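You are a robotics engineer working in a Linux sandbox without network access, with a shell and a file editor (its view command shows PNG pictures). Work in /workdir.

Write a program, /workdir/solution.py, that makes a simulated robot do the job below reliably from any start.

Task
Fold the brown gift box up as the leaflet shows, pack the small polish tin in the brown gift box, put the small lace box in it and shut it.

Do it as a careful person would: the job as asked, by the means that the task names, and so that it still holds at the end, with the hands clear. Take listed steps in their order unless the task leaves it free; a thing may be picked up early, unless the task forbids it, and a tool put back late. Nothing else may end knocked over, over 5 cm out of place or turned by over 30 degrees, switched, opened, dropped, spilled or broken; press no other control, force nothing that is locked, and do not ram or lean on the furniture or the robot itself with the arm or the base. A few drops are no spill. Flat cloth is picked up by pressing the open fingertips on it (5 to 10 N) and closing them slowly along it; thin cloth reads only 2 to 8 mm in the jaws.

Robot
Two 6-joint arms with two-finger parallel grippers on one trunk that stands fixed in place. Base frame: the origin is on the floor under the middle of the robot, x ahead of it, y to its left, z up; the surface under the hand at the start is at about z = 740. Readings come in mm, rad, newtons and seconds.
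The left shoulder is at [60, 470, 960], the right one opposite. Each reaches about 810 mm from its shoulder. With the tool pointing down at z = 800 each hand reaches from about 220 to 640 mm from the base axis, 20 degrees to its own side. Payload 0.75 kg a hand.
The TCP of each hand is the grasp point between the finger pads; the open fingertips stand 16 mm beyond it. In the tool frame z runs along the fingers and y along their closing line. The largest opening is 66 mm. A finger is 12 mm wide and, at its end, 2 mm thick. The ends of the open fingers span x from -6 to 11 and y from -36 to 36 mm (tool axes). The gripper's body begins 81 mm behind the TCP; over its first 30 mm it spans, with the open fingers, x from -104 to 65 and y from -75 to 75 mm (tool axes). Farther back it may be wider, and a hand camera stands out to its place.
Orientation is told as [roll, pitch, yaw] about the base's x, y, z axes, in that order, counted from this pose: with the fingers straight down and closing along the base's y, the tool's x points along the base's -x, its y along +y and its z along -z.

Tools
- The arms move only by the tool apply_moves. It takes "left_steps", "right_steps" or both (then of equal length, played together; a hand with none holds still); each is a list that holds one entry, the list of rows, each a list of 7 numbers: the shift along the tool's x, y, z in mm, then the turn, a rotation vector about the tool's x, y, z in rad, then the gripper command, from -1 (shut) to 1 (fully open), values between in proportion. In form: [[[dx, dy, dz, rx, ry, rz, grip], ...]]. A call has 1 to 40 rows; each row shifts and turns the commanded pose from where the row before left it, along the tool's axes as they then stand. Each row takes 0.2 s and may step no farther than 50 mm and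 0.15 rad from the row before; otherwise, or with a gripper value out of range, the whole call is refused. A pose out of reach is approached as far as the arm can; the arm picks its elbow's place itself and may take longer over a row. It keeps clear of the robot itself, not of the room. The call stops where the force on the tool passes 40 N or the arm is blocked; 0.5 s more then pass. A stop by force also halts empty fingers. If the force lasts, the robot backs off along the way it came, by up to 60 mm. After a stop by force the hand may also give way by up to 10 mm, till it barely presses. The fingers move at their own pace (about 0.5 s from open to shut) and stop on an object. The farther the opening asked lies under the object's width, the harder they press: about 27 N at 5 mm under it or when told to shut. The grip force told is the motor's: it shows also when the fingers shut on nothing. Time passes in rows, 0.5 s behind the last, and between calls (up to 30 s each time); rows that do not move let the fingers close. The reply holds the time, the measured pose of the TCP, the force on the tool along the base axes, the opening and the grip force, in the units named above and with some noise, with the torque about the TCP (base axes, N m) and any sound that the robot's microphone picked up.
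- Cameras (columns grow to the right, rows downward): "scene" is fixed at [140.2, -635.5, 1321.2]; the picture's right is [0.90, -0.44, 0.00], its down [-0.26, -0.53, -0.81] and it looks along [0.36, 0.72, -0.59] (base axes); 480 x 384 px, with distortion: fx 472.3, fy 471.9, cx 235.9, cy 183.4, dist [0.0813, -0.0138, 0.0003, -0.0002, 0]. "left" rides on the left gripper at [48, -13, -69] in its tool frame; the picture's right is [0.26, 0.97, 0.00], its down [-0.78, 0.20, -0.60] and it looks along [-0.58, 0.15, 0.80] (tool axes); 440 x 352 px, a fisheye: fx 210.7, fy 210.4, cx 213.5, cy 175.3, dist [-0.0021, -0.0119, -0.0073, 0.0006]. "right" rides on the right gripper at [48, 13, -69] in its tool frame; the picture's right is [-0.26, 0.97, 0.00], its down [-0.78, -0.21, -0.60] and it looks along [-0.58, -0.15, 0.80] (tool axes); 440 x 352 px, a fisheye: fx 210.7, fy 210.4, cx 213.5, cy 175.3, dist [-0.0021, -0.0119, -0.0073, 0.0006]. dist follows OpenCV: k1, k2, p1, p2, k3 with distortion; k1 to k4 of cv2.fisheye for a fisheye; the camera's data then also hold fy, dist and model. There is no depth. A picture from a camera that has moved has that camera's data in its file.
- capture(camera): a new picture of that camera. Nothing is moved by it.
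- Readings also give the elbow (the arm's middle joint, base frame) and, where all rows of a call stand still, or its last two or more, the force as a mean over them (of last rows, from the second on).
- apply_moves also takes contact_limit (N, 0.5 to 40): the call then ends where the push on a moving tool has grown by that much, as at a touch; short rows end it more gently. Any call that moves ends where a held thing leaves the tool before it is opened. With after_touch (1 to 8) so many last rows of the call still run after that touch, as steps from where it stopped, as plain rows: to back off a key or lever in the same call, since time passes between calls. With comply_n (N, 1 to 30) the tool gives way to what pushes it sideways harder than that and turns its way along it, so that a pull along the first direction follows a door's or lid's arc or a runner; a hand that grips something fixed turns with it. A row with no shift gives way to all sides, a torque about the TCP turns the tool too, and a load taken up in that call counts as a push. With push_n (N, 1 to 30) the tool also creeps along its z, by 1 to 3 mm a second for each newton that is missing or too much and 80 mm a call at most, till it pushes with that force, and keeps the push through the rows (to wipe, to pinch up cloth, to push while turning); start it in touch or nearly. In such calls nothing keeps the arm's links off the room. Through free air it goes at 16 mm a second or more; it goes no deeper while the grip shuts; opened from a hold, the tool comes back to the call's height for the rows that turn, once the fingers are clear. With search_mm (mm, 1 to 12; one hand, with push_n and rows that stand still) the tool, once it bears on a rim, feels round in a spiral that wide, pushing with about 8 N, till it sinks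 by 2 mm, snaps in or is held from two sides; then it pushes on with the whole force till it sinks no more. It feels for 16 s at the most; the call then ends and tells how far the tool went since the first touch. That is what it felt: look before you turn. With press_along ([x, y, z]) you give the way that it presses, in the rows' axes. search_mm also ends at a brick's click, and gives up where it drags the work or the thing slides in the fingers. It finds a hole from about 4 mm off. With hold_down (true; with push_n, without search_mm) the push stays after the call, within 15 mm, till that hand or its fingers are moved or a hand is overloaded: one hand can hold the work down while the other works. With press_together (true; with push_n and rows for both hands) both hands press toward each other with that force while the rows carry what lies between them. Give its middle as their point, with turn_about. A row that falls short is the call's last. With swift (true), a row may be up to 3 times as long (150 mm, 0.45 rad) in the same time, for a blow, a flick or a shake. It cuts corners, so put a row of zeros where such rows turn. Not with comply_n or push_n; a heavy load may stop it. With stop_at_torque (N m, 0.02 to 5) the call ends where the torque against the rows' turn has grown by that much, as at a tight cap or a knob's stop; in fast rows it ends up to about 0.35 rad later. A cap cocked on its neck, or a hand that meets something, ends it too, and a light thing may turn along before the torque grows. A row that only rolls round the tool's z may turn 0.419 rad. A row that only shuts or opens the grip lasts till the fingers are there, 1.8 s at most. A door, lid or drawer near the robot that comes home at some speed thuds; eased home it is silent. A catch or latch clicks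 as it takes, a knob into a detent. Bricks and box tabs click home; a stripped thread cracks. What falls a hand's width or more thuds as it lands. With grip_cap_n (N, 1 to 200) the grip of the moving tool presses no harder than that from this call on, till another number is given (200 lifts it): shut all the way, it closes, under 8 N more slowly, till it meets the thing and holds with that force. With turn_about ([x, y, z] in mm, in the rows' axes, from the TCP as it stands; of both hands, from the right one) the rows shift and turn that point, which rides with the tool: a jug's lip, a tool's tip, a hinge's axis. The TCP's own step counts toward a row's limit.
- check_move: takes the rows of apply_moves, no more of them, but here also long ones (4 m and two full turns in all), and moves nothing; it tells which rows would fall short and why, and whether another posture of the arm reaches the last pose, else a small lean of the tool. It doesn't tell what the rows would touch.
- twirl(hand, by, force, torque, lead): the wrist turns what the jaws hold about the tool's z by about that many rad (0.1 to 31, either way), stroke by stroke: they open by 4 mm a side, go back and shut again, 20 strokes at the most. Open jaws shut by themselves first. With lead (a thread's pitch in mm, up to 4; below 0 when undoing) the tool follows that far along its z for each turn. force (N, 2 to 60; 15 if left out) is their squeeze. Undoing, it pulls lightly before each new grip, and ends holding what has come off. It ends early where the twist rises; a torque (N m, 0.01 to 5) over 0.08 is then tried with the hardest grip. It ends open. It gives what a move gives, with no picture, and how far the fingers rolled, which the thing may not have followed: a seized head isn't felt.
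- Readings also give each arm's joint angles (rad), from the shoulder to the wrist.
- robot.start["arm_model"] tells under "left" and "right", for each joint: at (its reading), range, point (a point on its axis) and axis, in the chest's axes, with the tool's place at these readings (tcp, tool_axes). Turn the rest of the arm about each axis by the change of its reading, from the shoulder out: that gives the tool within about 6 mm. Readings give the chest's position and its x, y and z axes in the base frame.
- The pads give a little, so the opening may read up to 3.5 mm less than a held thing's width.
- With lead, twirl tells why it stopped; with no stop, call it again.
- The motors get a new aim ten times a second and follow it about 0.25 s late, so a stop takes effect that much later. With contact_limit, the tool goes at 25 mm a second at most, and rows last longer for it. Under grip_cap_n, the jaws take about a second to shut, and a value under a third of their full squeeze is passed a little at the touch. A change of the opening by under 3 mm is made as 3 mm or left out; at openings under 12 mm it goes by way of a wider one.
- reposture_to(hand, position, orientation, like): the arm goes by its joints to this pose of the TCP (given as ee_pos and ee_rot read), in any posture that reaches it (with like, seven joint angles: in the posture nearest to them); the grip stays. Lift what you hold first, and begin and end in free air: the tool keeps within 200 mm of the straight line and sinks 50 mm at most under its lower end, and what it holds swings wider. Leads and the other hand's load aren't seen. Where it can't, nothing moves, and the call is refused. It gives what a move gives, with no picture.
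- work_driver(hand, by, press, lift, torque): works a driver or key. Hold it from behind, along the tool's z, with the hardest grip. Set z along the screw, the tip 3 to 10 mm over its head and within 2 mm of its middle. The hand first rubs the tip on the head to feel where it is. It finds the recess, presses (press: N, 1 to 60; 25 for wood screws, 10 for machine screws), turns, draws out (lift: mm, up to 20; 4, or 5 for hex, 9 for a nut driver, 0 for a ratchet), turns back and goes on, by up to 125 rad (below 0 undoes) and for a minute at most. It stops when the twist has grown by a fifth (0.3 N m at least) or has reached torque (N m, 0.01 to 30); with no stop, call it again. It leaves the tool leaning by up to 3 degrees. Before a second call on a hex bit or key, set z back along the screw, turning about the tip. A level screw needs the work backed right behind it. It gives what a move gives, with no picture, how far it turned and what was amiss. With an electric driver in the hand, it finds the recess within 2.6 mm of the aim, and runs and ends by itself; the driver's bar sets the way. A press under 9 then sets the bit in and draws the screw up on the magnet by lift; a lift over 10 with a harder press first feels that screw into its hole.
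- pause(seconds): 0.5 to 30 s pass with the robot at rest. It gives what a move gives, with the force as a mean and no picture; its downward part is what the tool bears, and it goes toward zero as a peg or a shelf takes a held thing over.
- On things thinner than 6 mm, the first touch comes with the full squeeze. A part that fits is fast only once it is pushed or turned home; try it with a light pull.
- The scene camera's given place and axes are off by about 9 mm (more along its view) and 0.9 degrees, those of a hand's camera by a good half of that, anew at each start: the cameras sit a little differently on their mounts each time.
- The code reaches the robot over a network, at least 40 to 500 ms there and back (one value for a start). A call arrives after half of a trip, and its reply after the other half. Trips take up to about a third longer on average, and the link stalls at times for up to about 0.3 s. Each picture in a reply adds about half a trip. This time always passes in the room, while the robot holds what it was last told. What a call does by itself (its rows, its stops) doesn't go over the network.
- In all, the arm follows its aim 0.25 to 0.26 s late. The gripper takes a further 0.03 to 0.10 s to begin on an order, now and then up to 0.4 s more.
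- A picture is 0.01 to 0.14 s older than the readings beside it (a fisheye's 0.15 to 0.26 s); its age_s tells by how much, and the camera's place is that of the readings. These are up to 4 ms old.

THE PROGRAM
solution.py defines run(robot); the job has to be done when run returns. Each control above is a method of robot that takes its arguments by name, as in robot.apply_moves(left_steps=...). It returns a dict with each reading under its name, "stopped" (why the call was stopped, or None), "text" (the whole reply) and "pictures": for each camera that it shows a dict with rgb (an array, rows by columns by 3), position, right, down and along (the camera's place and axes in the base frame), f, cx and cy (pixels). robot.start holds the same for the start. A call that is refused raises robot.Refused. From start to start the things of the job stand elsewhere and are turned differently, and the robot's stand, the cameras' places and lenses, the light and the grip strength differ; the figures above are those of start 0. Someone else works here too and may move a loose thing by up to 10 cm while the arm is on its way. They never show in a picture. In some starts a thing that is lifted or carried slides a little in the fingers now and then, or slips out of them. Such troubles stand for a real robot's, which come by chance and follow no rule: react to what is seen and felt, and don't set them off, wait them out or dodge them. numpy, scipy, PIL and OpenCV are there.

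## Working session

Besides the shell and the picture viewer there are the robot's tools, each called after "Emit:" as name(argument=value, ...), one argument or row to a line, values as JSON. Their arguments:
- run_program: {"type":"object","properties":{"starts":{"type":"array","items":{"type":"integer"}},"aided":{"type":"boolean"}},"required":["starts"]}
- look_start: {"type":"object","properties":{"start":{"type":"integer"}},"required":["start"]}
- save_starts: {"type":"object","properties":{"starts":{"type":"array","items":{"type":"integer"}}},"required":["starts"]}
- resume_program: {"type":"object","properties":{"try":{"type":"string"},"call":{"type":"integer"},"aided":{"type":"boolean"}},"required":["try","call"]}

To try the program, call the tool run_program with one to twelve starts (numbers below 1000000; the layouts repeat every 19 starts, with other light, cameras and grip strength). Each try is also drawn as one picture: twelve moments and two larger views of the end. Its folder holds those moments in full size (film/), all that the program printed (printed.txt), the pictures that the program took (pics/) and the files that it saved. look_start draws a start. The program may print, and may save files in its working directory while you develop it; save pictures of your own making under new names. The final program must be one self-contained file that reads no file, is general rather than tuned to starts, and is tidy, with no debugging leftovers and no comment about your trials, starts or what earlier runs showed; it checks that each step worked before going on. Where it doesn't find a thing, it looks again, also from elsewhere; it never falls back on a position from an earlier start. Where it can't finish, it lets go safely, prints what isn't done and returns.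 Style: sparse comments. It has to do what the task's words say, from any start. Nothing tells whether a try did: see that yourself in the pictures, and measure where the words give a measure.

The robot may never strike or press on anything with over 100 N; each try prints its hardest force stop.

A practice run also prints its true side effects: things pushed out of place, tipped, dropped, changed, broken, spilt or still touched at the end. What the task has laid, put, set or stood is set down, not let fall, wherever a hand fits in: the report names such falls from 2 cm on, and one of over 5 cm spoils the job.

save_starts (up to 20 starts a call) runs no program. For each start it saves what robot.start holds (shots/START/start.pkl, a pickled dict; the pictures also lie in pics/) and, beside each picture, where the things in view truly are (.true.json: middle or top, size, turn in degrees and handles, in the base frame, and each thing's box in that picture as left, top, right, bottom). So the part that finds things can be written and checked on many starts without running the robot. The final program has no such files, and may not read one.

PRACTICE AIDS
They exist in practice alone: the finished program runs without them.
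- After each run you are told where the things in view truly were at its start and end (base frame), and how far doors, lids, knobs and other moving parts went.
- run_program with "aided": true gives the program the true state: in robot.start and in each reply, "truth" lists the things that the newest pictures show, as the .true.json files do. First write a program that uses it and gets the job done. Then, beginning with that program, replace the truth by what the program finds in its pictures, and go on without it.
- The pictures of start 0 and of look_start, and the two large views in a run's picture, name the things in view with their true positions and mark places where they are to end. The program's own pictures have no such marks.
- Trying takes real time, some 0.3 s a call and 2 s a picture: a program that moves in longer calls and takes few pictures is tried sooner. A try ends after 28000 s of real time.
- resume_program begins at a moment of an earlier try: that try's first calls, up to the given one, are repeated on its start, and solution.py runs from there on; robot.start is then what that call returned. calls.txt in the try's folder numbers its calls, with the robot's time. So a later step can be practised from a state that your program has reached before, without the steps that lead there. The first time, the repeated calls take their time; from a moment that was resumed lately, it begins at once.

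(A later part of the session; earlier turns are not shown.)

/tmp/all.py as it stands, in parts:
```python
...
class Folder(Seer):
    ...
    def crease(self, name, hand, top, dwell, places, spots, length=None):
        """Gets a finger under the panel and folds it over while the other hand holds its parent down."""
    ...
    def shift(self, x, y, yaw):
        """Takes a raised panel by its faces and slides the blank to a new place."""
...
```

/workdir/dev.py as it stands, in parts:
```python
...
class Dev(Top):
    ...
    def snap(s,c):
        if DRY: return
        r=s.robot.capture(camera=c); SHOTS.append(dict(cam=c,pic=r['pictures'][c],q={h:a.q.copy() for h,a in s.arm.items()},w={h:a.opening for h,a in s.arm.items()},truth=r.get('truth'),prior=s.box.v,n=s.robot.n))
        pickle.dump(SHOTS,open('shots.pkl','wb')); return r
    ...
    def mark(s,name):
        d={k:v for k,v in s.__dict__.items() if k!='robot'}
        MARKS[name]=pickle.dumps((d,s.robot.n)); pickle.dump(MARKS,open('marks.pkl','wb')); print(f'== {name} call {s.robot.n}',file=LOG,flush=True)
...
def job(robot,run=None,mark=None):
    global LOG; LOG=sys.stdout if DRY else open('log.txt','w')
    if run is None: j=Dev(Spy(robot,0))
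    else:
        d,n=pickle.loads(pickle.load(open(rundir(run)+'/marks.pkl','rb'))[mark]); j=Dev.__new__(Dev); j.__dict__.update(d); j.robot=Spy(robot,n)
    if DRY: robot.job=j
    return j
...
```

```bash
cd /workdir && cat src/a_geom.py src/b_arm.py
```

```text
"""Folds the gift box, packs the tin and the lace box, and shuts it. Lengths in mm, forces in N."""
import itertools

import cv2
import numpy as np
from scipy.ndimage import map_coordinates
from scipy.optimize import least_squares
from scipy.spatial.transform import Rotation

rad, deg, norm = np.radians, np.degrees, np.linalg.norm
HANDS = ('left', 'right')
OTHER = {'left': 'right', 'right': 'left'}
UP = np.array([0., 0, 1])
DOWN = np.diag([-1., 1, -1])
TABLE = 740.


class Trouble(Exception):
    """A step can't be done as things stand."""


class Blocked(Trouble):
    """No pose or way was found; nothing has moved."""


def turn(axis, angle):
    angle = np.asarray(angle, float)
    i, j = (axis + 1) % 3, (axis + 2) % 3
    R = np.zeros(angle.shape + (3, 3))
    R[..., axis, axis] = 1
    R[..., i, i] = R[..., j, j] = np.cos(angle)
    R[..., j, i] = np.sin(angle)
    R[..., i, j] = -np.sin(angle)
    return R


def from_vec(v):
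    return cv2.Rodrigues(np.array(v, float))[0]


def to_vec(R):
    return Rotation.from_matrix(R).as_rotvec()


def unit(v):
    return np.asarray(v, float) / norm(v)


def wrap(a):
    return (a + np.pi) % (2 * np.pi) - np.pi


def grid(*axes):
    return np.array(list(itertools.product(*axes)), float)


def aim(azimuth, tilt, lean=0., spin=0.):
    """Tool axes for fingers tilted toward an azimuth and leaning across it, in degrees."""
    return turn(2, rad(azimuth)) @ turn(1, -rad(tilt)) @ turn(0, rad(lean)) @ DOWN @ turn(2, rad(spin))


def block(low, high, R=np.eye(3), origin=(0, 0, 0)):
    low, high = np.array(low, float), np.array(high, float)
    return R, R @ (low + high) / 2 + origin, (high - low) / 2


def distance_to(blocks, points):
    d = np.full(points.shape[:-1], 999.)
    for R, middle, half in blocks:
        e = np.abs((points - middle) @ R) - half
        d = np.minimum(d, norm(np.maximum(e, 0), axis=-1) + np.minimum(e.max(-1), 0))
    return d


# The blank as it lies flat: front wall toward -y, lid toward +y.
CARD = 2.8
LID_CREASE = 114.4


def mirrored(half):
    return half + [(-x, y) for x, y in half[::-1]]


def make_panels():
    """name: (parent, a point of the crease, outward azimuth, outline)"""
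    panels = {
        'base': (None, (0, 0), 90, mirrored([(86.6, -66.6), (86.6, 66.6)])),
        'front wall': ('base', (0, -66.6), -90, mirrored([(85, -66.6), (85, -114.7)])),
        'wall top': ('front wall', (0, -114.7), -90, mirrored([(83, -114.7), (83, -121.3)])),
        'inner wall': ('wall top', (0, -121.3), -90, mirrored([(82.5, -121.3), (80, -167.5)])),
        'back wall': ('base', (0, 66.6), 90, mirrored([(85, 66.6), (85, LID_CREASE)])),
        'lid': ('back wall', (0, LID_CREASE), 90, mirrored([(82.1, LID_CREASE), (82.1, 237.3)])),
        'lid flap': ('lid', (0, 237.3), 90, mirrored([(77, 237.3), (66, 277)]))}
    for name, s in (('right', 1), ('left', -1)):
        def flip(points):
            return [(s * x, y) for x, y in points]
        side = name + ' side'
        panels[side] = ('base', (s * 86.6, 0), 90 - 90 * s, flip([(86.6, -63), (134.3, -63), (134.3, 63), (86.6, 63)]))
        panels[name + ' front ear'] = (side, (s * 111, -63), -90, flip(
            [(89.5, -63), (89.5, -123), (123, -123), (132.5, -105), (132.5, -63)]))
        panels[name + ' back ear'] = (side, (s * 111, 63), 90, flip(
            [(89.5, 63), (89.5, 118), (122, 118), (132.5, 99.5), (132.5, 63)]))
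        panels[name + ' lid wing'] = ('lid', (s * 82.1, 189), 90 - 90 * s, flip(
            [(82.1, 119), (88, 121), (100, 129), (111, 142), (121.5, 164), (121.5, 215), (82.1, 229.5)]))
    return {k: (parent, np.array([*at, 0.]), turn(2, rad(out - 90)), np.c_[np.array(line, float), np.zeros(len(line))])
            for k, (parent, at, out, line) in panels.items()}


PANELS = make_panels()
CREASES = [k for k in PANELS if k != 'base']


def length_of(name):
    _, at, axes, line = PANELS[name]
    return ((line - at) @ axes[:, 1]).max()


class Box:
    """Place on the table, rock about the lid's crease, and the creases' angles in degrees."""

    def __init__(self, x, y, yaw):
        self.v = dict(x=x, y=y, yaw=yaw, z=0., rock=0., roll=0., **{k: 0. for k in CREASES})

    def __getitem__(self, key):
        return self.v[key]

    def but(self, changes):
        box = Box(0, 0, 0)
        box.v = {**self.v, **changes}
        return box

    def axes(self):
        return turn(2, rad(self['yaw']))

    def at(self, point):
        """A point given in the frame of the blank lying flat, z from the table."""
        return np.asarray(point, float) @ self.axes().T + [self['x'], self['y'], TABLE]

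    def frames(self):
        R = self.axes() @ turn(0, -rad(self['rock'])) @ turn(1, rad(self['roll']))
        frames = {'base': (R, self.at([0, LID_CREASE, CARD / 2 + self['z']]) - R[:, 1] * LID_CREASE)}
        for name in CREASES:
            parent, at, axes, _ = PANELS[name]
            Rp, tp = frames[parent]
            R = Rp @ axes @ turn(0, rad(self[name])) @ axes.T
            frames[name] = R, tp + Rp @ at - R @ at
        return frames

    def on(self, name, point):
        R, t = self.frames()[name]
        return np.asarray(point, float) @ R.T + t

    def blocks(self, without=()):
        return [block(PANELS[k][3].min(0) - UP * CARD / 2, PANELS[k][3].max(0) + UP * CARD / 2, R, t)
                for k, (R, t) in self.frames().items() if k not in without]


TIP = np.array([3., 0, 16])
WIDE = 66.
UPPER, FORE, HAND = np.array([60., 0, 300]), 300., 200.
FLANGE = turn(1, -np.pi / 2) @ DOWN
STIFFNESS = np.array([130, 275, 230, 30, 37, 15.])
PLATFORM = block((-300, -700, 600), (183, 700, 843))

# Balls that cover a hand: x, y, z, radius, share of the half opening in y, and slack where it has to come close.
BALLS = np.array(
    [(x, s * y, z, r, s, slack) for s in (1, -1) for x, y, z, r, slack in (
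        (3, 2, 10, 4, 22), (-2, 5, -1, 6, 12), (8, 5, -1, 6, 12), (-6, 8.5, -15, 8, 6), (10, 8.5, -15, 8, 6),
        (-10, 14, -35, 11, 0), (13, 14, -35, 11, 0), (-17, 17, -56, 12, 0), (19, 17, -56, 12, 0))]
    + [(0, y, -84, 20, 0, 0) for y in (-57, -28, 0, 28, 57)]
    + [(48, 13, -76, 16, 0, 0), (48, -13, -76, 16, 0, 0), (28, 0, -100, 20, 0, 0), (-78, 0, -100, 31, 0, 0),
       (-45, 0, -108, 22, 0, 0), (0, 0, -122, 38, 0, 0), (0, 0, -165, 32, 0, 0), (0, 0, -200, 36, 0, 0)], float)
FOREARM = np.array([.2, .4, .6])
RADII = np.r_[BALLS[:, 3], 32 + 0 * FOREARM]
SLACK = np.r_[BALLS[:, 5], 0 * FOREARM]


class Arm:
    """One arm's kinematics, and commands that make up for its soft, sticking joints."""

    def __init__(self, start, hand):
        self.hand = hand
        model = start['arm_model'][hand]
        self.shoulder = np.array(model['point'][1]) + [0, 0, round(start['chest position'][2], -1)]
        self.limits = np.delete(np.array(model['range']), 2, 0)
        self.offset = np.zeros(6)
        self.lag = np.array([[-2.5, 5.5, 0, -3, -3, -2], [2.5, 47.5, 11, 2, 5, 2]]) / 1000
        self.sense = np.zeros(6, int)
        self.read(start)
        self.width = WIDE
        self.settle()

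    def read(self, reply):
        R = Rotation.from_euler('xyz', reply[self.hand + '_ee_rot']).as_matrix() @ DOWN
        self.q = self.solve(reply[self.hand + '_ee_pos'] + R @ TIP, R)[0]
        self.opening = reply[self.hand + '_opening']

    def settle(self):
        """The command is the measured pose again, as after a stop."""
        self.wanted, self.sent, self.force = self.q.copy(), self.pose(self.q), np.zeros(3)

    def links(self, q):
        waist = turn(2, -q[0])
        elbow = self.shoulder + waist @ turn(1, q[1]) @ UPPER
        fore = waist @ turn(1, q[1] + q[2] - np.pi / 2)
        wrist = elbow + FORE * fore[:, 0]
        rolled = fore @ turn(0, -q[3])
        R = rolled @ turn(1, q[4]) @ turn(0, -q[5]) @ FLANGE
        axes = np.array([-UP, waist[:, 1], waist[:, 1], -fore[:, 0], rolled[:, 1], -R[:, 2]])
        return wrist + R @ (TIP + HAND * UP), R, axes, np.array([self.shoulder] * 2 + [elbow] + [wrist] * 3)

    def pose(self, q):
        return self.links(q)[:2]

    def tip(self):
        return self.pose(self.q + self.offset)

    def goal(self):
        return self.pose(self.wanted + self.offset)

    def solve(self, p, R):
        """Joint angles for the middle of the fingertips, the reach to spare, the elbow and the wrist."""
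        wrist = p - R @ (TIP + HAND * UP)
        d = wrist - self.shoulder
        r, z, upper = np.hypot(d[..., 0], d[..., 1]), d[..., 2], norm(UPPER)
        span = np.hypot(r, z)
        a = np.arctan2(r, z) - np.arccos(np.clip((upper ** 2 + span ** 2 - FORE ** 2) / (2 * upper * span), -1, 1))
        b = np.arctan2(r - upper * np.sin(a), z - upper * np.cos(a))
        heading = np.arctan2(d[..., 1], d[..., 0])
        M = np.swapaxes(turn(2, heading) @ turn(1, b - np.pi / 2), -1, -2) @ R @ FLANGE.T
        lift = a - np.arctan2(UPPER[0], UPPER[2])
        q = np.stack([-heading, lift, b - lift, -np.arctan2(M[..., 1, 0], -M[..., 2, 0]),
                      np.arccos(np.clip(M[..., 0, 0], -1, 1)), -np.arctan2(M[..., 0, 1], M[..., 0, 2])], -1)
        room = np.minimum(q - self.offset - self.limits[:, 0], self.limits[:, 1] - q + self.offset).min(-1)
        spare = np.minimum(np.minimum(600 - span, (room - .03) * 300), (q[..., 4] - .3) * 300)
        elbow = self.shoulder + upper * np.stack([np.sin(a) * np.cos(heading), np.sin(a) * np.sin(heading), np.cos(a)], -1)
        return q, spare, elbow, wrist

    def balls(self, p, R, width):
        local = BALLS[:, :3] - TIP + np.asarray(width, float)[..., None, None] / 2 * BALLS[:, 4:5] * [0, 1, 0]
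        _, _, elbow, wrist = self.solve(p, R)
        fore = wrist[..., None, :] + (elbow - wrist)[..., None, :] * FOREARM[:, None]
        return np.concatenate([p[..., None, :] + local @ np.swapaxes(R, -1, -2), fore], -2)

    def trailing(self, q):
        p, R, axes, at = self.links(q)
        masses = ((.8, (at[1] + at[2]) / 2), (.9, (at[2] + at[3]) / 2), (.9, p - 146 * R[:, 2]))
        load = sum(m * axes[1] @ np.cross(c - at[1], -9.81e-3 * UP) for m, c in masses)
        lag = self.lag[self.sense, np.arange(6)]
        lag[1] += (load - 8.7) * (.0015, .0043)[self.sense[1]]
        return lag

    def row(self, q, width, force):
        p, _, axes, at = self.links(q + self.offset)
        give = np.cross(axes, p - at) / 1000 / STIFFNESS[:, None]
        step = q - self.wanted + .3 * give @ (force - self.force)
        self.sense = np.where(abs(step) > 2e-4, step < 0, self.sense).astype(int)
        self.wanted, self.width, self.force = q, width, force
        command = np.clip(q - self.trailing(q) + give @ force, self.limits[:, 0] + .004, self.limits[:, 1] - .004)
        (p0, R0), (p1, R1) = self.sent, self.pose(command)
        shift, spin = R0.T @ (p1 - R1 @ TIP - p0) + TIP, to_vec(R0.T @ R1)
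        share = min(1, 48 / (norm(shift) + 1e-9), .145 / (norm(spin) + 1e-9))
        R1 = R0 @ from_vec(spin * share)
        self.sent = p0 + R0 @ (shift * share - TIP) + R1 @ TIP, R1
        return [*map(float, shift * share), *map(float, spin * share), float(np.clip(2 * width / WIDE - 1, -1, 1))]

    def learn(self):
        error = self.wanted - self.q
        short = (error < 0) == self.sense
        self.lag[self.sense, np.arange(6)] -= np.clip(error, -.02, .02) * np.where(short, .8, .7)
        return np.where(short | (abs(error) < .0015), self.wanted, self.q)
```

```bash
cd /workdir && cat src/c_move.py src/d_see.py dev.py solution.py dry.py dry_mock.py show.py
```

```text
def to(p=None, R=None, width=None, force=None):
    """A waypoint of the fingertips' middle; what is left out stays as it is."""
    return p, R, width, force


def hover(p, R):
    return p + 50 * UP - 50 * R[..., 2]


def clearance(centres, blocks, balls=None, slack=SLACK):
    low = [middle[2] + abs(R[2]) @ half < TABLE + 9 for R, middle, half in blocks]
    d = np.minimum(distance_to(itertools.compress(blocks, low), centres), centres[..., 2] - TABLE) + slack
    d = np.minimum(d, distance_to([b for b, flat in zip(blocks, low) if not flat], centres))
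    if balls is not None:
        points = balls.reshape(-1, 3).astype(np.float32)
        radii = np.resize(RADII, len(points)).astype(np.float32)
        flat = centres.reshape(-1, 3).astype(np.float32)
        near = [np.sqrt(np.maximum((c * c).sum(1)[:, None] - 2 * c @ points.T + (points * points).sum(1), 0)) - radii
                for c in np.array_split(flat, 1 + len(flat) // 4000)]
        d = np.minimum(d, np.concatenate([n.min(1) for n in near]).reshape(d.shape) - 4)
    return (d - RADII).min(-1)


class Mover:
    def __init__(self, robot):
        self.robot = robot
        self.arm = {h: Arm(robot.start, h) for h in HANDS}
        self.fixtures = [PLATFORM]

    def heard(self, reply):
        for arm in self.arm.values():
            arm.read(reply)
        return reply

    def send(self, ways, **options):
        """Plays each hand's list of joint angles, opening and push."""
        for first in range(0, max(map(len, ways.values())), 40):
            steps = {h + '_steps': [[self.arm[h].row(*d) for d in way[first:first + 40]]] for h, way in ways.items()}
            reply = self.heard(self.robot.apply_moves(**steps, **options))
            if reply['stopped'] or 'out of reach' in reply['text']:
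                for h in HANDS if reply['stopped'] else ways:
                    self.arm[h].settle()
                raise Trouble('move cut short: ' + str(reply['stopped'] or 'out of reach'))
        return reply

    def grip(self, hand, width, rows=3, **options):
        return self.move({hand: to(width=width)}, 40, rest=rows - 1, **options)

    def move(self, paths, step=20., rest=0, exact=False, **options):
        """Straight lines through each hand's waypoints; step is the length of a row."""
        paths = {h: w if isinstance(w, list) else [w] for h, w in paths.items()}
        now = {h: (*self.arm[h].goal(), self.arm[h].width, self.arm[h].force) for h in paths}
        dense = {h: [] for h in paths}
        for i in range(max(map(len, paths.values()))):
            then = {h: [a if b is None else np.array(b, float) for a, b in zip(now[h], w[min(i, len(w) - 1)])]
                    for h, w in paths.items()}
            n = int(np.ceil(max(max(norm(then[h][0] - now[h][0]) / step, norm(then[h][3] - now[h][3]) / 4, 1e-3,
                                    norm(to_vec(now[h][1].T @ then[h][1])) / min(.1, step / 100),
                                    abs(then[h][2] - now[h][2]) / (2 * step)) for h in paths)))
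            for h in paths:
                (p0, R0, w0, f0), (p1, R1, w1, f1) = now[h], then[h]
                spin = to_vec(R0.T @ R1)
                for t in np.arange(1, n + 1) / n:
                    q, spare = self.arm[h].solve(p0 + (p1 - p0) * t, R0 @ from_vec(spin * t))[:2]
                    if spare < -8:
                        raise Trouble(f'out of the {h} arm\'s reach')
                    dense[h].append((q - self.arm[h].offset, w0 + (w1 - w0) * t, f0 + (f1 - f0) * t))
            now = then
        reply = self.send({h: way + way[-1:] * rest for h, way in dense.items()}, **options)
        if exact:
            self.trim(paths)
        return reply

    def trim(self, hands):
        """In free air: takes out what the tips are off."""
        for _ in range(2):
            rows = {}
            for h in hands:
                arm = self.arm[h]
                if norm(arm.tip()[0] - arm.goal()[0]) > 1.2:
                    q, arm.wanted = arm.wanted, arm.learn()
                    rows[h] = [(q, arm.width, arm.force)]
            if rows:
                self.send(rows)

    def pause(self, seconds):
        self.heard(self.robot.pause(seconds=seconds))

    def balls_of(self, hand):
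        arm = self.arm[hand]
        return arm.balls(*arm.goal(), arm.width)

    def choose(self, hand, ways, Rs, width, liking, blocks, balls=None):
        """Of the ways (each with its tool axes), the one with most reach and room to spare."""
        arm = self.arm[hand]
        Rs = Rs[:, None] if Rs.ndim == 3 else Rs
        width = np.broadcast_to(width, ways.shape[:2])
        spare = arm.solve(ways, Rs)[1].min(1)
        cost = liking + 3 * np.exp(-np.maximum(spare, 0) / 12)
        order = [i for i in np.argsort(cost) if spare[i] > 0]
        best, least = None, np.inf
        for first in range(0, len(order), 100):
            some = np.array(order[first:first + 100])
            if cost[some[0]] >= least:
                break
            room = clearance(arm.balls(ways[some], Rs[some], width[some]), blocks + self.fixtures, balls).min(1)
            total = np.where(room > 0, cost[some] + 4 * np.exp(-np.maximum(room, 0) / 7), np.inf)
            if total.min() < least:
                best, least = some[total.argmin()], total.min()
        if best is None:
            raise Blocked(f'no clear pose for the {hand} hand')
        return best, least

    def travel(self, hand, p, R, width, blocks):
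        """By the joints from one pose in free air to another, over the top if need be."""
        arm = self.arm[hand]
        ends = [arm.goal(), (p, R)]
        other, best = self.balls_of(OTHER[hand]), None
        for lift, back in ((0, 0), (40, 0), (80, 20), (40, 80), (140, 50), (100, 150), (200, 150), (40, 220)):
            between = [(a + lift * UP + back * unit((arm.shoulder - a) * [1, 1, 0]), A) for a, A in ends]
            solved = [arm.solve(*pose) for pose in [ends[0], *between, ends[1]]]
            if min(s[1] for s in solved[1:]) < -8:
                continue
            way = []
            for (a, *_), (b, *_) in zip(solved, solved[1:]):
                n = int(np.ceil(max(abs(b - a)[:3].max() / .06, abs(b - a)[3:].sum() / .13)))
                way += [a + (b - a) * (i + 1) / n for i in range(n)]
            way = way or [solved[-1][0]]
            poses = [np.array(x) for x in zip(*map(arm.pose, way))]
            room = clearance(arm.balls(*poses, max(width, arm.width)), blocks + self.fixtures, other, 0).min()
            if best is None or room > best[0] + 3:
                best = room, way
            if room > 12:
                break
        if best is None or best[0] < -6:
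            raise Blocked(f'no clear way for the {hand} hand')
        self.send({hand: [(q - arm.offset, width, np.zeros(3)) for q in best[1]]})

    def anchor(self, hand):
        """Ties the command to a known pose again; the hand is in free air."""
        arm = self.arm[hand]
        p, R = arm.pose(arm.wanted - arm.trailing(arm.wanted))
        angles = Rotation.from_matrix(R @ DOWN).as_euler('xyz')
        self.heard(self.robot.reposture_to(hand=hand, position=list(map(float, p - R @ TIP)),
                                           orientation=list(map(float, angles))))
        arm.sent = p, R


class Seer(Mover):
    def note(self, *words):
        pass
"""harness: truth-based looks, logging, checkpoints"""
import sys,glob,pickle,os,time,traceback
SRC=''.join(open(f).read() for f in sorted(glob.glob('/workdir/src/*.py')))
open('/tmp/all.py','w').write(SRC); exec(compile(SRC,'/tmp/all.py','exec'))
np.set_printoptions(precision=1,suppress=True,linewidth=200)
DRY=bool(os.environ.get('DRY'))
def from_truth(t,box):
    t={x['name'][15:] or 'base':x for x in t if x['name'].startswith('brown gift box') and 'inside' not in x['name']}
    box=box.but({k:x['now'] for k,x in t.items() if 'now' in x})
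    if 'base' in t: box=box.but({'x':t['base']['centre'][0],'y':t['base']['centre'][1],'yaw':t['base']['yaw']%360})
    keys=['x','y','yaw','z','rock','roll']+[k for k in CREASES if k not in t]; v0=np.array([box[k] for k in keys],float)
    def res(v):
        F=box.but(dict(zip(keys,v))).frames(); r=[(v-v0)[3:]*.003]
        for k,x in t.items():
            if k=='base': r.append(F[k][1]-x['centre'])
            else:
                R,o=F[PANELS[k][0]]; a=R@PANELS[k][2][:,0]; d=x['pivot']-(R@PANELS[k][1]+o); r.append(d if 'ear' in k else d-a*(a@d))
        return np.concatenate(r)
    s=least_squares(res,v0,loss='soft_l1',max_nfev=15); x=s.x.copy(); x[3:]=(x[3:]+150)%360-150; return box.but(dict(zip(keys,x)))
def short(k): return ''.join(w[0] for w in k.split()) if ' ' in k else k
def show(box,old=None): return ' '.join(f'{short(k)}={v:.1f}' if k in('x','y','yaw') else f'{short(k)}={v:.0f}' for k,v in box.v.items() if abs(v-(old[k] if old else 0))>(1 if old else 1.4))
class Spy:
    def __init__(s,robot,n): s.r=robot; s.n=n; s.start=robot.start; s.last=robot.start; s.Refused=getattr(robot,'Refused',Exception); s.sounds=[]
    def __getattr__(s,k):
        def f(**kw):
            r=getattr(s.r,k)(**kw); s.n+=1; s.last=r
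            s.sounds+=[l for l in r['text'].split('\n') if any(w in l for w in('sound','click','thud','heard','out of reach'))]
            return r
        return f
Top=[c for c in list(globals().values()) if isinstance(c,type) and issubclass(c,Mover)][-1]
class Dev(Top):
    truthful=True
    def note(s,*a):
        o=[]
        for h,arm in s.arm.items():
            e=arm.tip()[0]-arm.goal()[0]
            if norm(e)>2: o.append(h[0].upper()+'e'+str(s.box.axes().T@e))
            if norm(e)>12: o.append('dq'+str(((arm.q-arm.wanted)*1000).round().astype(int))+str(arm.sense).replace(' ',''))
        t=s.robot.last.get('truth')
        now=from_truth(t,s.box) if t and any('gift' in x['name'] for x in t) else None
        txt='' if now is None else show(now,getattr(s,'shown',None) if a[0]==' ' else None)
        if now is not None: s.shown=now
        print(s.robot.n,*a,*o,'|',txt,*s.robot.sounds,file=LOG,flush=True); s.robot.sounds=[]
    verbose=False; snaps={}
    def why(s,h,e):
        if os.environ.get('WHY'): print('   why',h,e,[f.name for f in traceback.extract_tb(e.__traceback__)][2:],file=LOG)
    def send(s,rows,**k):
        r=Top.send(s,rows,**k)
        if s.verbose and not DRY:
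            f=[x.name for x in traceback.extract_stack()[-4:-1]]
            s.note(' ',[x for x in f if x not in('move',)][-1],*[h[0].upper()+str((s.box.axes().T@(s.arm[h].tip()[0]-s.box.at([0,0,0]))).round().astype(int))+'w%.0f'%s.arm[h].opening for h in rows])
        for c in s.snaps.pop(s.robot.n,()): s.snap(c); s.robot.n-=1
        if DRY:
            for h in rows:
                c=clearance(s.balls_of(h),s.fixtures,s.balls_of(OTHER[h]))
                if c<0: print(s.robot.n,'TIGHT',h,round(float(c)),round(float(clearance(s.balls_of(h),s.fixtures))))
        return r
    def n(s,h,*w): s.note(*w,s.arm[h].opening,s.robot.last.get(h+'_grip_force'))
    def snap(s,c):
        if DRY: return
        r=s.robot.capture(camera=c); SHOTS.append(dict(cam=c,pic=r['pictures'][c],q={h:a.q.copy() for h,a in s.arm.items()},w={h:a.opening for h,a in s.arm.items()},truth=r.get('truth'),prior=s.box.v,n=s.robot.n))
        pickle.dump(SHOTS,open('shots.pkl','wb')); return r
    def look(s,*hands,**k):
        if not s.truthful: return Top.look(s,*hands,**k)
        if DRY: return
        T=[]
        for h in hands or HANDS: T+=s.snap(h)['truth']
        s.box=from_truth(T,s.box); print(s.robot.n,f'look#{len(SHOTS)-1}',show(s.box),file=LOG,flush=True)
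    def mark(s,name):
        d={k:v for k,v in s.__dict__.items() if k!='robot'}
        MARKS[name]=pickle.dumps((d,s.robot.n)); pickle.dump(MARKS,open('marks.pkl','wb')); print(f'== {name} call {s.robot.n}',file=LOG,flush=True)
SHOTS=[];MARKS={};LOG=None
def rundir(n): return glob.glob(f'/workdir/runs/{n:03d}_*')[0]
def job(robot,run=None,mark=None):
    global LOG; LOG=sys.stdout if DRY else open('log.txt','w')
    if run is None: j=Dev(Spy(robot,0))
    else:
        d,n=pickle.loads(pickle.load(open(rundir(run)+'/marks.pkl','rb'))[mark]); j=Dev.__new__(Dev); j.__dict__.update(d); j.robot=Spy(robot,n)
    if DRY: robot.job=j
    return j
def guarded(f):
    def run(robot):
        try: f(robot)
        except Exception: traceback.print_exc(limit=-4,file=LOG); LOG.flush()
    return run
def known0(j):
    j.arm['left'].offset=rad([.7,0,.4,-2,-1.3,3]); j.arm['right'].offset=rad([-.1,.3,-.4,.1,0,-.2]); j.box=Box(395,29,175)
    j.fixtures+=[block((-97,-210,0),(97,210,60),turn(2,rad(-7)),(719,-6,740)),block((-60,-210,0),(97,210,150),turn(2,rad(-7)),(719,-6,740)),block((-10,-210,0),(97,210,265),turn(2,rad(-7)),(719,-6,740)),block((289,256,740),(343,310,759)),block((500,245,740),(578,325,758))]
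    for h in HANDS: j.anchor(h)
    j.home(*HANDS)
def tabnote(j,w,h='left'):
    t=j.robot.last.get('truth')
    if not t: return
    b=from_truth(t,j.box); R,t0=b.frames()['base']; tab=R.T@(b.on('inner wall',[0,-170.5,0])-t0)
    print(j.robot.n,w,j.arm[h].opening,j.robot.last.get(h+'_grip_force'),'tab y %.2f z %.2f'%(tab[1],tab[2]+1.4),*['%.1f'%b[k] for k in('front wall','wall top','inner wall','left side','right side','left front ear','right front ear','rock')],*j.robot.sounds,file=LOG,flush=True); j.robot.sounds=[]
import sys; sys.path.insert(0,'/workdir')
from dev import *
LID=[(x,y) for x in(0,30,-30) for y in(150,180,130)]
@guarded
def run(robot):
    j=job(robot,43,'near'); j.snap('left')
    for e in ('right front','left back'): j.fold_ear(e+' ear'); j.mark(e); assert j.box[e+' ear']>60
    j.shift(420,20,197); j.mark('B')
    for e in ('left front','right back'): j.fold_ear(e+' ear'); j.mark(e); assert j.box[e+' ear']>60
    j.crease('front wall','left',92,2,(0,-20,20),[(x,y) for y in(-20,0,20,40) for x in(0,30,-30)],length=101); j.mark('front')
    j.verbose=True
    j.roll(); j.mark('rolled'); j.verbose=False
    j.shift(400,90,195); j.mark('C')
    j.crease('right lid wing','right',170,10,(0,-15,10),LID); j.mark('rw')
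    j.crease('lid flap','right',172,20,(0,-30,30),LID); j.mark('flap')
"""kinematic dry run of solution.py: python3 dry.py [start]"""
import sys,os,runpy,time
os.environ['DRY']='1'
from util import load
import dev; from dev import *
from dry_mock import Mock
os.makedirs('/tmp/dry',exist_ok=True); os.chdir('/tmp/dry'); t=time.time()
runpy.run_path('/workdir/solution.py')['run'](Mock(int(sys.argv[1]) if len(sys.argv)>1 else 0)); print('dry ok',round(time.time()-t,1),'s')
from util import load
from dev import *
class Mock:
    def __init__(s,n): s.start=load(n); s.job=None
    def reply(s,**k):
        r=dict(s.start); r['text']=''; r['stopped']=None
        for h,a in s.job.arm.items():
            p,R=a.pose(a.wanted); r[h+'_ee_pos']=p-R@TIP; r[h+'_ee_rot']=Rotation.from_matrix(R@DOWN).as_euler('xyz'); r[h+'_opening']=max(a.width,2)
        return r
    apply_moves=pause=reposture_to=reply
    def capture(s,**k): return dict(text='',stopped=None,pictures={})
import sys,glob
from util import *
d=sorted(glob.glob('/workdir/runs/*'))[-1] if len(sys.argv)<2 or sys.argv[1]=='-' else glob.glob(f'/workdir/runs/{int(sys.argv[1]):03d}_*')[0]
print(d); print(open(d+'/log.txt').read()[-6000:])
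try:
    S=pickle.load(open(d+'/shots.pkl','rb')); idx=[int(a) for a in sys.argv[2:]] or range(len(S))[-3:]
    ims=[S[i]['pic']['rgb'].copy() for i in idx]
    for i,im in zip(idx,ims): cv2.putText(im,str(i),(3,18),0,.6,(0,255,0),2)
    sheet('a',ims,min(len(ims),3) if len(ims)!=4 else 2)
except Exception as e: print(e)
```

```bash
cd /workdir && cat src/e_fold.py
```

```text
PRESS = 12.
STANCES = grid(range(-180, 180, 20), (5, 15, 25, 35, 45), range(-180, 180, 45))


def family(name):
    """A panel with all that hang on it."""
    return [name] + [k for child in CREASES if PANELS[child][0] == name for k in family(child)]


def standoff(Rs, outward, normal, up):
    """How far a pad's tip stays from a face that the finger's last millimetres touch; outward is from its mate."""
    corners = np.array([(x, y, -u) for u in (0, up) for x in (-5 - .35 * u, 5 + .3 * u) for y in (.09 * u, 2 + .43 * u)])
    n = np.einsum('...ji,...j->...i', Rs, normal)
    n[..., 1] *= np.sign(np.einsum('...j,...j', Rs[..., 1], outward))
    return CARD / 2 - (n @ corners.T).min(-1)


class Folder(Seer):
    def crease_frame(self, name):
        """Axes along the crease, outward and up, and its middle on the table."""
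        _, at, axes, _ = PANELS[name]
        return self.box.axes() @ axes, self.box.at(at)

    def home(self, *hands):
        """The hands go to where their cameras see the box; one that is hemmed in waits for the other."""
        centre, queue = self.box.at([0, 30, 0]), list(hands)
        for turns, hand in enumerate(queue):
            away = unit((self.arm[hand].shoulder - centre) * [1, 1, 0])
            R = aim(deg(np.arctan2(-away[1], -away[0])), 0)
            try:
                self.travel(hand, centre + away * 190 + 190 * UP, R, WIDE, self.box.blocks())
            except Blocked:
                if turns or len(hands) < 2:
                    raise
                queue.append(hand)

    def rise(self, *hands):
        paths = {}
        for hand in hands:
            p, R = self.arm[hand].goal()
            paths[hand] = [to(force=np.zeros(3)), to(p + 50 * UP), to(hover(p, R))]
        self.move(paths, 12)

    def plan_press(self, hand, spots, blocks, balls):
        """Where and how the shut fingers can press one of the spots."""
        Rs = aim(STANCES[:, 0], STANCES[:, 1], 0, STANCES[:, 2])
        liking = np.tile(STANCES[:, 1] / 60, len(spots)) + np.repeat(np.arange(len(spots)) * .05, len(Rs))
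        low = 5 * abs(Rs[:, 2, 0]) + 2 * abs(Rs[:, 2, 1])
        p = (np.array(spots)[:, None] + low[:, None] * UP).reshape(-1, 3)
        Rs = np.tile(Rs, (len(spots), 1, 1))
        i, cost = self.choose(hand, np.stack([p, p + 50 * UP, hover(p, Rs)], 1), Rs, 0., liking, blocks, balls)
        return p[i], Rs[i], cost

    def press(self, hand, p, R, force=PRESS, slow=14, exact=False):
        self.travel(hand, hover(p, R), R, 0., self.box.blocks())
        self.move({hand: [to(p + 50 * UP), to(p + slow * UP)]}, 15, exact=exact)
        self.move({hand: [to(p), to(force=-force * UP)]}, 5, rest=1)

    def scoops(self, name, tilts, places):
        """Tool axes with one pad facing the crease, and that finger's tip from the tips' middle at full width."""
        axes, _ = self.crease_frame(name)
        c = grid((0,), tilts, range(-48, 49, 8), (-90, 90), places)
        Rs = axes @ aim(c[:, 0] - 90, c[:, 1], c[:, 2], c[:, 3])
        finger = Rs[:, :, 1] * np.sign(Rs[:, :, 1] @ axes[:, 1])[:, None]
        return c, Rs, finger

    @staticmethod
    def under(length, angle, tilt):
        """Where the tip is, outward and up from the crease, with the panel on it at this angle."""
        t, ramp = rad(angle), rad(85 - tilt)
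        slope = np.maximum(t, ramp)
        depth = np.interp(angle, (40, 100), (20, 11))
        out = length * np.cos(t) - depth * np.cos(slope) + CARD / 2 * np.sin(t)
        return out, np.maximum(2, length * np.sin(t) - depth * np.sin(slope) + CARD / 2 * (1 - np.cos(t)))

    def plan_crease(self, name, hand, top, raised, places, spots, length=None):
        """The folding hand's tool axes and path, and the holding hand's pose."""
        length = length or length_of(name)
        axes, origin = self.crease_frame(name)
        parent, at, local, _ = PANELS[name]
        flat = self.flat_under(name)
        c, Rs, finger = self.scoops(name, (30, 36, 42, 48), places)
        drop = 5 * abs(Rs[:, 2, 0])

        def middle(out, up, width=WIDE):
            return origin + np.stack([c[:, 4], out + 0 * drop, up + drop], -1) @ axes.T - finger * width / 2

        edge = raised.on(name, at + np.c_[c[:, 4], c[:, 4] * 0 + length, c[:, 4] * 0] @ local.T)
        edge = (edge - origin) @ axes
        gap = -finger[:, 2] * WIDE
        entry = np.maximum(edge[:, 2] - np.minimum(gap * .6, 20), 2)
        inward = (edge[:, 2] - entry - 3) * np.tan(rad(c[:, 1] + 5))
        outside = middle(edge[:, 1] + 14, entry)
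        way = [hover(outside, Rs), outside + 50 * UP, outside, middle(edge[:, 1] - inward, entry)]
        angles = np.linspace(25, top, int(top / 10))
        widths = np.interp(angles, (70, 130), (WIDE, 24))
        arc = np.stack([middle(*self.under(length, t, c[:, 1]), w) for t, w in zip(angles, widths)], 1)
        liking = ((c[:, 1] - 44) / 9) ** 2 + abs(c[:, 2]) / 60 + np.maximum(0, 22 - edge[:, 2]) / 6
        liking += np.where(gap < 19, 9, 0)
        blocks = flat.blocks(family(name)) + raised.blocks(family(name) + ['base', parent])
        ways = np.concatenate([np.stack(way, 1), arc[:, ::-3]], 1)
        i, cost = self.choose(hand, ways, Rs, np.r_[[WIDE] * 4, widths[::-3]], liking, blocks)
        swept = self.arm[hand].balls(arc[i, ::-2], Rs[i], widths[::-2])
        blocks = flat.blocks([parent]) + [b for t in (60, 100, 140, top) if t <= top
                                          for b in flat.but({name: t}).blocks(set(PANELS) - set(family(name)))]
        hold = self.plan_press(OTHER[hand], self.box.at([(*s, CARD) for s in spots]), blocks, swept)
        return dict(R=Rs[i], way=[w[i] for w in way], arc=list(zip(arc[i], widths, angles)), hold=hold[:2], cost=cost + hold[2],
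                    choice=c[i])

    def flat_under(self, name):
        """The box as it stands while the panel's parent is pressed to the table."""
        if PANELS[name][0] == 'lid':
            return self.box.but({'rock': max(self.box['lid'] - 6, 0), 'lid': max(self.box['lid'] - 6, 0)})
        return self.box.but({'rock': 0})

    def crease(self, name, hand, top, dwell, places, spots, length=None):
        """Gets a finger under the panel and folds it over while the other hand holds its parent down."""
        other, rest = OTHER[hand], self.box
        rocking = PANELS[name][0] == 'base' and self.box[name] < 18
        raised = self.flat_under('lid flap') if rocking else self.box
        plan = self.plan_crease(name, hand, top, raised, places, spots, length)
        if rocking:
            balls = self.arm[hand].balls(np.array(plan['way']), plan['R'], WIDE)
            lid = self.box.at([(x, y, CARD) for y in (165, 145, 190) for x in (0, 35, -35, 65, -65)])
            p, R, _ = self.plan_press(other, lid, raised.blocks(['lid']), balls)
            self.press(other, p, R, 4, 40)
            self.box = raised
            self.look(hand)
            rest = self.box.but({'rock': 0, 'lid': rest['lid']})
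            plan = self.plan_crease(name, hand, top, self.box, places, spots, length)
        self.note(name, plan['choice'], round(plan['cost'], 1), self.box.axes().T @ (plan['hold'][0] - self.box.at([0, 0, 0])))
        way, R = plan['way'], plan['R']
        self.travel(hand, way[0], R, WIDE, self.box.blocks())
        self.move({hand: [to(way[1]), to(way[2])]}, 12, exact=True)
        self.move({hand: to(way[3])}, 6)
        if rocking:
            self.rise(other)
        self.box = rest
        self.press(other, *plan['hold'], slow=35)
        self.box = self.flat_under(name)
        axes, _ = self.crease_frame(name)
        ahead = [(p, w, rad(t)) for p, w, t in plan['arc'] if t > self.box[name] - 10]
        for k in range(0, len(ahead), 3):
            self.move({hand: [to(p, None, w, np.interp(t, (2, 2.6), (2, 5)) * axes @ [0, -np.sin(t), np.cos(t)])
                              for p, w, t in ahead[k:k + 3]]}, 7)
        self.note('top')
        if dwell:
            self.pause(dwell)
        stays = max(.55 * top - 4, self.box[name])
        back = [to(p, None, w, np.zeros(3)) for p, w, t in plan['arc'] if t > stays - 30][::-1]
        self.move({hand: back + [to(back[-1][0] + 6 * axes[:, 1])]}, 9)
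        self.rise(hand)
        self.rise(other)
        self.box = rest.but({name: stays})
        self.home(hand, other)
        self.look()

    def raise_lid(self):
        """Lifts the lid by friction on its edge till its crease keeps an angle."""
        axes, origin = self.crease_frame('lid')
        c, Rs, finger = self.scoops('lid', (12, 18), (0, 25, -25, 45, -45))
        drop = 5 * abs(Rs[:, 2, 0])
        reach = length_of('lid') + length_of('lid flap')

        def middle(radius, t):
            at = np.stack([c[:, 4], radius * np.cos(t) + 0 * drop, radius * np.sin(t) + drop], -1)
            return origin + at @ axes.T - finger * WIDE / 2

        angles = rad([0, 5, 10, 20, 30, 40, 48, 55])
        outside = middle(reach + 9, 0)
        ways = np.stack([hover(outside, Rs), outside + 15 * UP, outside] + [middle(reach - .5, t) for t in angles]
                        + [middle(reach + 30, angles[-1])], 1)
        liking = abs(c[:, 0]) / 20 + abs(c[:, 2]) / 15 + abs(c[:, 4]) / 100
        i, _ = self.choose('right', ways, Rs, WIDE, liking, [])
        blocks = self.box.but({'lid': 60}).blocks(['back wall', 'base'])
        spots = self.box.at([(x, 88, CARD) for x in (0, 30, -30, 60)])
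        p, R, _ = self.plan_press('left', spots, blocks, self.arm['right'].balls(ways[i, 2:], Rs[i], WIDE))
        self.note('lid', c[i])
        self.press('left', p, R, 10)
        self.travel('right', ways[i, 0], Rs[i], WIDE, self.box.blocks())
        self.move({'right': to(ways[i, 1])}, exact=True)
        self.move({'right': to(ways[i, 2])}, 5)
        self.move({'right': to(ways[i, 3], force=-5 * axes[:, 1] - UP)}, 3, rest=1)
        self.move({'right': [to(p, force=-5 * axes @ [0, np.cos(t), np.sin(t)]) for p, t in zip(ways[i, 4:], angles[1:])]}, 7)
        self.note('top')
        self.move({'right': [to(force=np.zeros(3)), to(ways[i, -1])]}, 10)
        self.rise('left')
        self.box = self.box.but({'lid': 20})
        self.home('right', 'left')
        self.look()

    def handles(self):
        """Where the blank can be gripped: panel, tool axes, liking, the way in and the lift."""
        found = []
        if self.box['lid flap'] < 40:
            c, Rs, _ = self.scoops('lid flap', (36, 44, 52), (0, 25, -25, 45, -45))
            out = self.box.axes()[:, 1]
            p = self.box.on('lid flap', np.c_[c[:, 4], c[:, 4] * 0 + 260, c[:, 4] * 0])
            liking = 1 + abs(c[:, 1] - 46) / 15 + abs(c[:, 2]) / 40 + abs(c[:, 4]) / 100
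            found.append(('lid', Rs, liking, [p + 70 * UP + 14 * out, p + 25 * UP + 14 * out, p], 25 * UP - 12 * out))
        for name in ('left side', 'right side', 'front wall'):
            if self.box[name] > 65 and (name != 'front wall' or self.box['inner wall'] > 80):
                axes, origin = self.crease_frame(name)
                c, Rs, _ = self.scoops(name, (0, 10, -10), (0, 22, -22))
                off = -3.3 if name == 'front wall' else 28 / np.tan(rad(self.box[name]))
                p = origin + np.c_[c[:, 4], c[:, 4] * 0 + off, c[:, 4] * 0 + 28] @ axes.T
                liking = abs(c[:, 1]) / 10 + abs(c[:, 2]) / 40 + abs(c[:, 4]) / 60
                found.append((name, Rs, liking, [p + 70 * UP, p + 32 * UP, p], 3 * UP))
        return found

    def plan_shift(self, hand, goal):
        start, plans = self.box.at([0, 0, 0]), []
        for name, Rs, liking, way, lift in self.handles():
            stages = [(0, p) for p in way] + [(t, way[-1] + lift) for t in (0, .33, .67, 1)] + [(1, p) for p in way[::-1]]
            spins = [turn(2, t * wrap(rad(goal['yaw'] - self.box['yaw']))) for t, _ in stages]
            ways = np.stack([(p - start) @ S.T + start + t * (goal.at([0, 0, 0]) - start) for (t, p), S in zip(stages, spins)], 1)
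            Rs = np.stack([S @ Rs for S in spins], 1)
            own = self.box.blocks(family(name) + ['base'] if name == 'lid' else [name, 'wall top', 'inner wall'])
            liking = liking + np.where(clearance(self.arm[hand].balls(way[-1], Rs[:, 0], 36.), own) > 0, 0, 99)
            try:
                i, cost = self.choose(hand, ways, Rs, 36., liking, [])
            except Trouble:
                continue
            plans.append(dict(way=[to(*w) for w in zip(ways[i], Rs[i], (40, 40, 40, 0, 0, 0, 0, 0, 36, 36))], cost=cost, choice=name))
        if not plans:
            raise Blocked('nowhere to grip the box')
        return min(plans, key=lambda plan: plan['cost'])

    def shift(self, x, y, yaw):
        """Takes a raised panel by its faces and slides the blank to a new place."""
        goal = self.box.but({'x': x, 'y': y, 'yaw': yaw})
        hand, plan = self.cheapest(lambda h: self.plan_shift(h, goal))
        self.note('shift', hand, plan['choice'], round(plan['cost'], 1))
        way = plan['way']
        self.travel(hand, *way[0][:3], self.box.blocks())
        self.move({hand: way[1:3]}, 10)
        self.move({hand: [to(width=0), way[3]]}, 5, rest=3)
        self.move({hand: way[4:8] + [to(width=36)]}, 6, rest=1)
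        self.move({hand: way[8:]}, 8)
        self.box = goal
        self.home(hand, OTHER[hand])
        self.look()

    def plan_ear(self, hand, name):
        """The jaws take the ear by its faces and twist it about its crease."""
        side, at = PANELS[name][:2]
        sx, sy = np.sign(at[:2])
        c = grid((0, -10, 10, -18, 18), (0, 180))
        grips = aim(90 * sy, -c[:, 0], 0, c[:, 1])
        angles = np.linspace(self.box[name], 155, 14)
        axes = self.box.axes() @ turn(1, rad(2 * sx)) @ turn(2, rad(angles) * sx * sy)
        way = self.box.at([sx * 86.6, sy * 63, 0]) + axes @ [0, sy * 35, 31]
        way, Rs = np.tile(np.r_[way[:1] + [90 * UP, 35 * UP], way], (len(c), 1, 1)), axes[np.r_[0, 0, :14]] @ grips[:, None]
        widths = np.r_[30, 30, 30, 0 * angles[1:]]
        smooth = abs(np.diff(self.arm[hand].solve(way, Rs)[0], axis=1)).max((1, 2)) < 1
        i, cost = self.choose(hand, way, Rs, widths, abs(c[:, 0]) / 20 + 99 * ~smooth, self.box.blocks(family(side)))
        swept = self.arm[hand].balls(way[i, ::2], Rs[i, ::2], widths[::2])
        spots = [(sx * x, -sy * y, CARD) for y in (45, 20, 92) for x in (30, 0, -35)]
        blocks = self.box.blocks(['base', 'back wall', 'front wall']) + self.box.but({name: 100}).blocks(set(PANELS) - {name})
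        hold = self.plan_press(OTHER[hand], self.box.at(spots), blocks, swept)
        return dict(way=[to(*w) for w in zip(way[i], Rs[i], widths)], angles=angles, hold=hold[:2], cost=cost + hold[2],
                    choice=c[i])

    def cheapest(self, planner, *options):
        """The hand whose plan costs less, and that plan."""
        plans = []
        for hand, *choice in itertools.product(HANDS, *options):
            try:
                plans.append((hand, planner(hand, *choice)))
            except Blocked as why:
                self.why(hand, why)
        if not plans:
            raise Blocked('neither hand gets there')
        return min(plans, key=lambda item: item[1]['cost'])

    def fold_ear(self, name, dwell=12):
        hand, plan = self.cheapest(self.plan_ear, [name])
        self.note(name, hand, plan['choice'], round(plan['cost'], 1))
        way = plan['way']
        self.press(OTHER[hand], *plan['hold'], force=8)
        self.travel(hand, *way[0][:3], self.box.blocks())
        self.move({hand: way[1:3]}, 10)
        self.grip(hand, 0)
        self.move({hand: way[3:]}, 10)
        self.note('top')
        self.pause(dwell)
        back = [w for w, t in zip(way[2:], plan['angles']) if t > 84][::-1]
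        self.move({hand: back + [to(width=24)]}, 10, rest=2)
        self.box = self.box.but({name: 90})
        self.rise(hand)
        self.rise(OTHER[hand])
        self.home(hand, OTHER[hand])
        self.look()

    def plan_roll(self, hand, place):
        """The inner finger carries the inner wall over and down, till both pinch the double wall."""
        axes = self.box.axes()
        inward = axes[:, 1]
        c = grid((24, 16), range(-48, 49, 8), (-90, 90), (place,))
        bent = self.box['wall top'] + self.box['inner wall']
        stages = [(t, bent) for t in np.arange(self.box['front wall'] - 14, 82, 12)]
        stages += [(np.interp(t, (80, 130), (85, 90)), t) for t in np.linspace(min(bent, 70), 161, 10)]
        ways, Rs, widths = [], [], []
        for wall, over in stages:
            R, t = self.box.but({'front wall': wall, 'wall top': over * .6, 'inner wall': over * .4}).frames()['inner wall']
            tool = axes @ aim(90, (c[:, 0] + 4) * np.interp(over, (100, 160), (1, 0)) - 4, c[:, 1], c[:, 2])
            finger = tool[:, :, 1] * np.sign(tool[:, :, 1] @ inward)[:, None]
            tip = R @ [0, -121.3 - np.interp(over, (110, 160), (36, 38)), 0] + t + c[:, 3:] * axes[:, 0]
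            tip -= R[:, 2] * standoff(tool, finger, -R[:, 2], 10)[:, None]
            width = ((tip - self.box.at([0, -68, 0])) @ inward + np.interp(over, (60, 100, 150), (25, 7, 2))) / (finger @ inward)
            widths.append(np.clip(width, 9, WIDE) if over > 60 else np.clip(width, 30, WIDE))
            ways.append(tip - finger * widths[-1][:, None] / 2)
            Rs.append(tool)
        ways = np.stack([ways[0] + 50 * UP - 30 * inward, ways[0] - 20 * inward] + ways, 1)
        Rs, widths = np.stack(Rs[:1] * 2 + Rs, 1), np.stack(widths[:1] * 2 + widths, 1)
        liking = (24 - c[:, 0]) / 8 + (c[:, 1] / 40) ** 2 + (c[:, 3] == 0)
        blocks = self.box.blocks(family('front wall') + ['left front ear', 'right front ear'])
        i, cost = self.choose(hand, ways, Rs, widths, liking, blocks)
        swept = self.arm[hand].balls(ways[i, ::2], Rs[i, ::2], widths[i, ::2])
        spots = [(x, y, CARD) for y in (10, 25, 40) for x in (0, 25, -25)]
        hold = self.plan_press(OTHER[hand], self.box.at(spots), self.box.blocks(['base']), swept)
        seat = self.plan_seat(OTHER[hand], swept[-1])
        return dict(way=[to(*w) for w in zip(ways[i], Rs[i], widths[i])], hold=hold[:2], cost=cost + hold[2] + seat[2], choice=c[i])

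    def plan_seat(self, hand, balls):
        """A press on the wall's top, with the fingertips lying across it."""
        box = self.box.but({'front wall': 90, 'wall top': 70, 'inner wall': 110})
        c = grid((0, 180), (10, 20, 30, 38), (0, 10, -10), (90, -90, 60, -60, 120, -120), (50, -50, 62, -62, 72, -72))
        Rs = box.axes() @ aim(*c[:, :4].T)
        p = box.at(np.c_[c[:, 4], 0 * c[:, 4] - 61, 53 + 5 * abs(Rs[:, 2, 0])])
        liking = c[:, 1] / 40 + abs(c[:, 2]) / 15 + abs(abs(c[:, 3]) - 90) / 40
        blocks = box.blocks(family('front wall') + ['left front ear', 'right front ear'])
        i, cost = self.choose(hand, np.stack([p, p + 50 * UP, hover(p, Rs)], 1), Rs, 0., liking, blocks, balls)
        return p[i], Rs[i], cost

    def roll(self):
        """Rolls the inner wall over the ears and presses its tabs into the floor."""
        hand, plan = self.cheapest(self.plan_roll, (40, -40, 0))
        other, arm, way = OTHER[hand], self.arm[hand], plan['way']
        self.note('roll', hand, plan['choice'], round(plan['cost'], 1))
        self.press(other, *plan['hold'], force=15)
        self.travel(hand, *way[0][:3], self.box.blocks())
        self.move({hand: way[1]}, 12, exact=True)
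        self.move({hand: way[2:-9]}, 6)
        self.move({hand: way[-9:-6]}, 5)
        self.move({hand: [w for w in way[-6:] for _ in range(2)]}, 3)
        self.grip(hand, 0, 5)
        tabnote(self, 'pinched', hand); self.mark('jam')
        p, R = arm.goal()
        for rocked in (4, 8, 12, 16):
            if arm.opening > 11:
                self.move({hand: to(p, from_vec(self.box.axes()[:, 0] * rad(rocked)) @ R)}, 2, rest=1)
                tabnote(self, rocked, hand)
        self.move({hand: to(p, from_vec(self.box.axes()[:, 0] * rad(4)) @ R)}, 3)
        tabnote(self, 'level', hand); self.mark('pinch')
        if arm.opening > 12:
            raise Trouble('the inner wall sticks')
        self.rise(other)
        p, R = arm.tip()
        inward = R[:, 1] * np.sign(R[:, 1] @ self.box.axes()[:, 1])
        centre = p + inward * 63.3 - self.box.axes()[:, 0] * (self.box.axes()[:, 0] @ (p - self.box.at([0, 0, 0])))
        self.box = self.box.but({'x': centre[0], 'y': centre[1], 'yaw': deg(np.arctan2(-inward[0], inward[1])) % 360,
                                 'front wall': 90, 'wall top': 90, 'inner wall': 90})
        self.note('from pinch', self.box['x'], self.box['y'], self.box['yaw'])
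        p, R, _ = self.plan_seat(other, self.balls_of(hand))
        self.press(other, p, R, 12, exact=True)
        self.grip(hand, 0, 5, grip_cap_n=3)
        self.move({other: to(force=-23 * UP)}, 5, rest=3)
        self.grip(hand, 30, 4, grip_cap_n=200)
        tabnote(self, 'seated', hand)
        self.rise(other)
        self.home(other)
        self.rise(hand)
        self.home(hand)
        self.look()
```

```bash
cd /workdir && cat > solution.py <<'E'
import sys; sys.path.insert(0,'/workdir')
from dev import *
LID=[(x,y) for x in(0,30,-30) for y in(150,180,130)]
@guarded
def run(robot):
    j=job(robot,45,'flap')
    j.shift(415,60,145); j.mark('D')
    j.crease('left lid wing','right',165,6,(0,-15,10),LID); j.mark('lw')
    j.snap('scene')
E
WHY=1 python3 dry.py; cat util.py
```

```text
257 shift left right side 0.0 Le[2.9 0.9 3.2] Re[-0.4  3.4  0.7] | 
== D call 264
264 left lid wing [ 0. 42.  8. 90.  0.] 1.8 [  0.  150.    4.1] | 
276 top | 
== lw call 282
dry ok 0.4 s
import numpy as np, cv2, pickle, json
from PIL import Image
def load(s): return pickle.load(open(f'/workdir/shots/{s}/start.pkl','rb'))
def truth(s):
    out={}
    for c in ('scene','left','right'):
        for t in json.load(open(f'/workdir/shots/{s}/pics/000_{c}.true.json'))['things']:
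            out.setdefault(t['name'],t)
    return out
def save(name,img,k=1):
    if k!=1: img=cv2.resize(img,None,fx=k,fy=k,interpolation=cv2.INTER_CUBIC)
    Image.fromarray(img).save(f'/workdir/v/{name}.png')
def sheet(name,ims,cols=3,k=1):
    h=max(i.shape[0] for i in ims); w=max(i.shape[1] for i in ims)
    rows=(len(ims)+cols-1)//cols
    S=np.zeros((rows*h,cols*w,3),np.uint8)
    for n,i in enumerate(ims):
        S[n//cols*h:n//cols*h+i.shape[0],n%cols*w:n%cols*w+i.shape[1]]=i
    save(name,S,k)
def shots(run):
    import glob
    d=sorted(glob.glob(f'/workdir/runs/{run:03d}_*'))[0]
    return pickle.load(open(d+'/shots.pkl','rb'))
```

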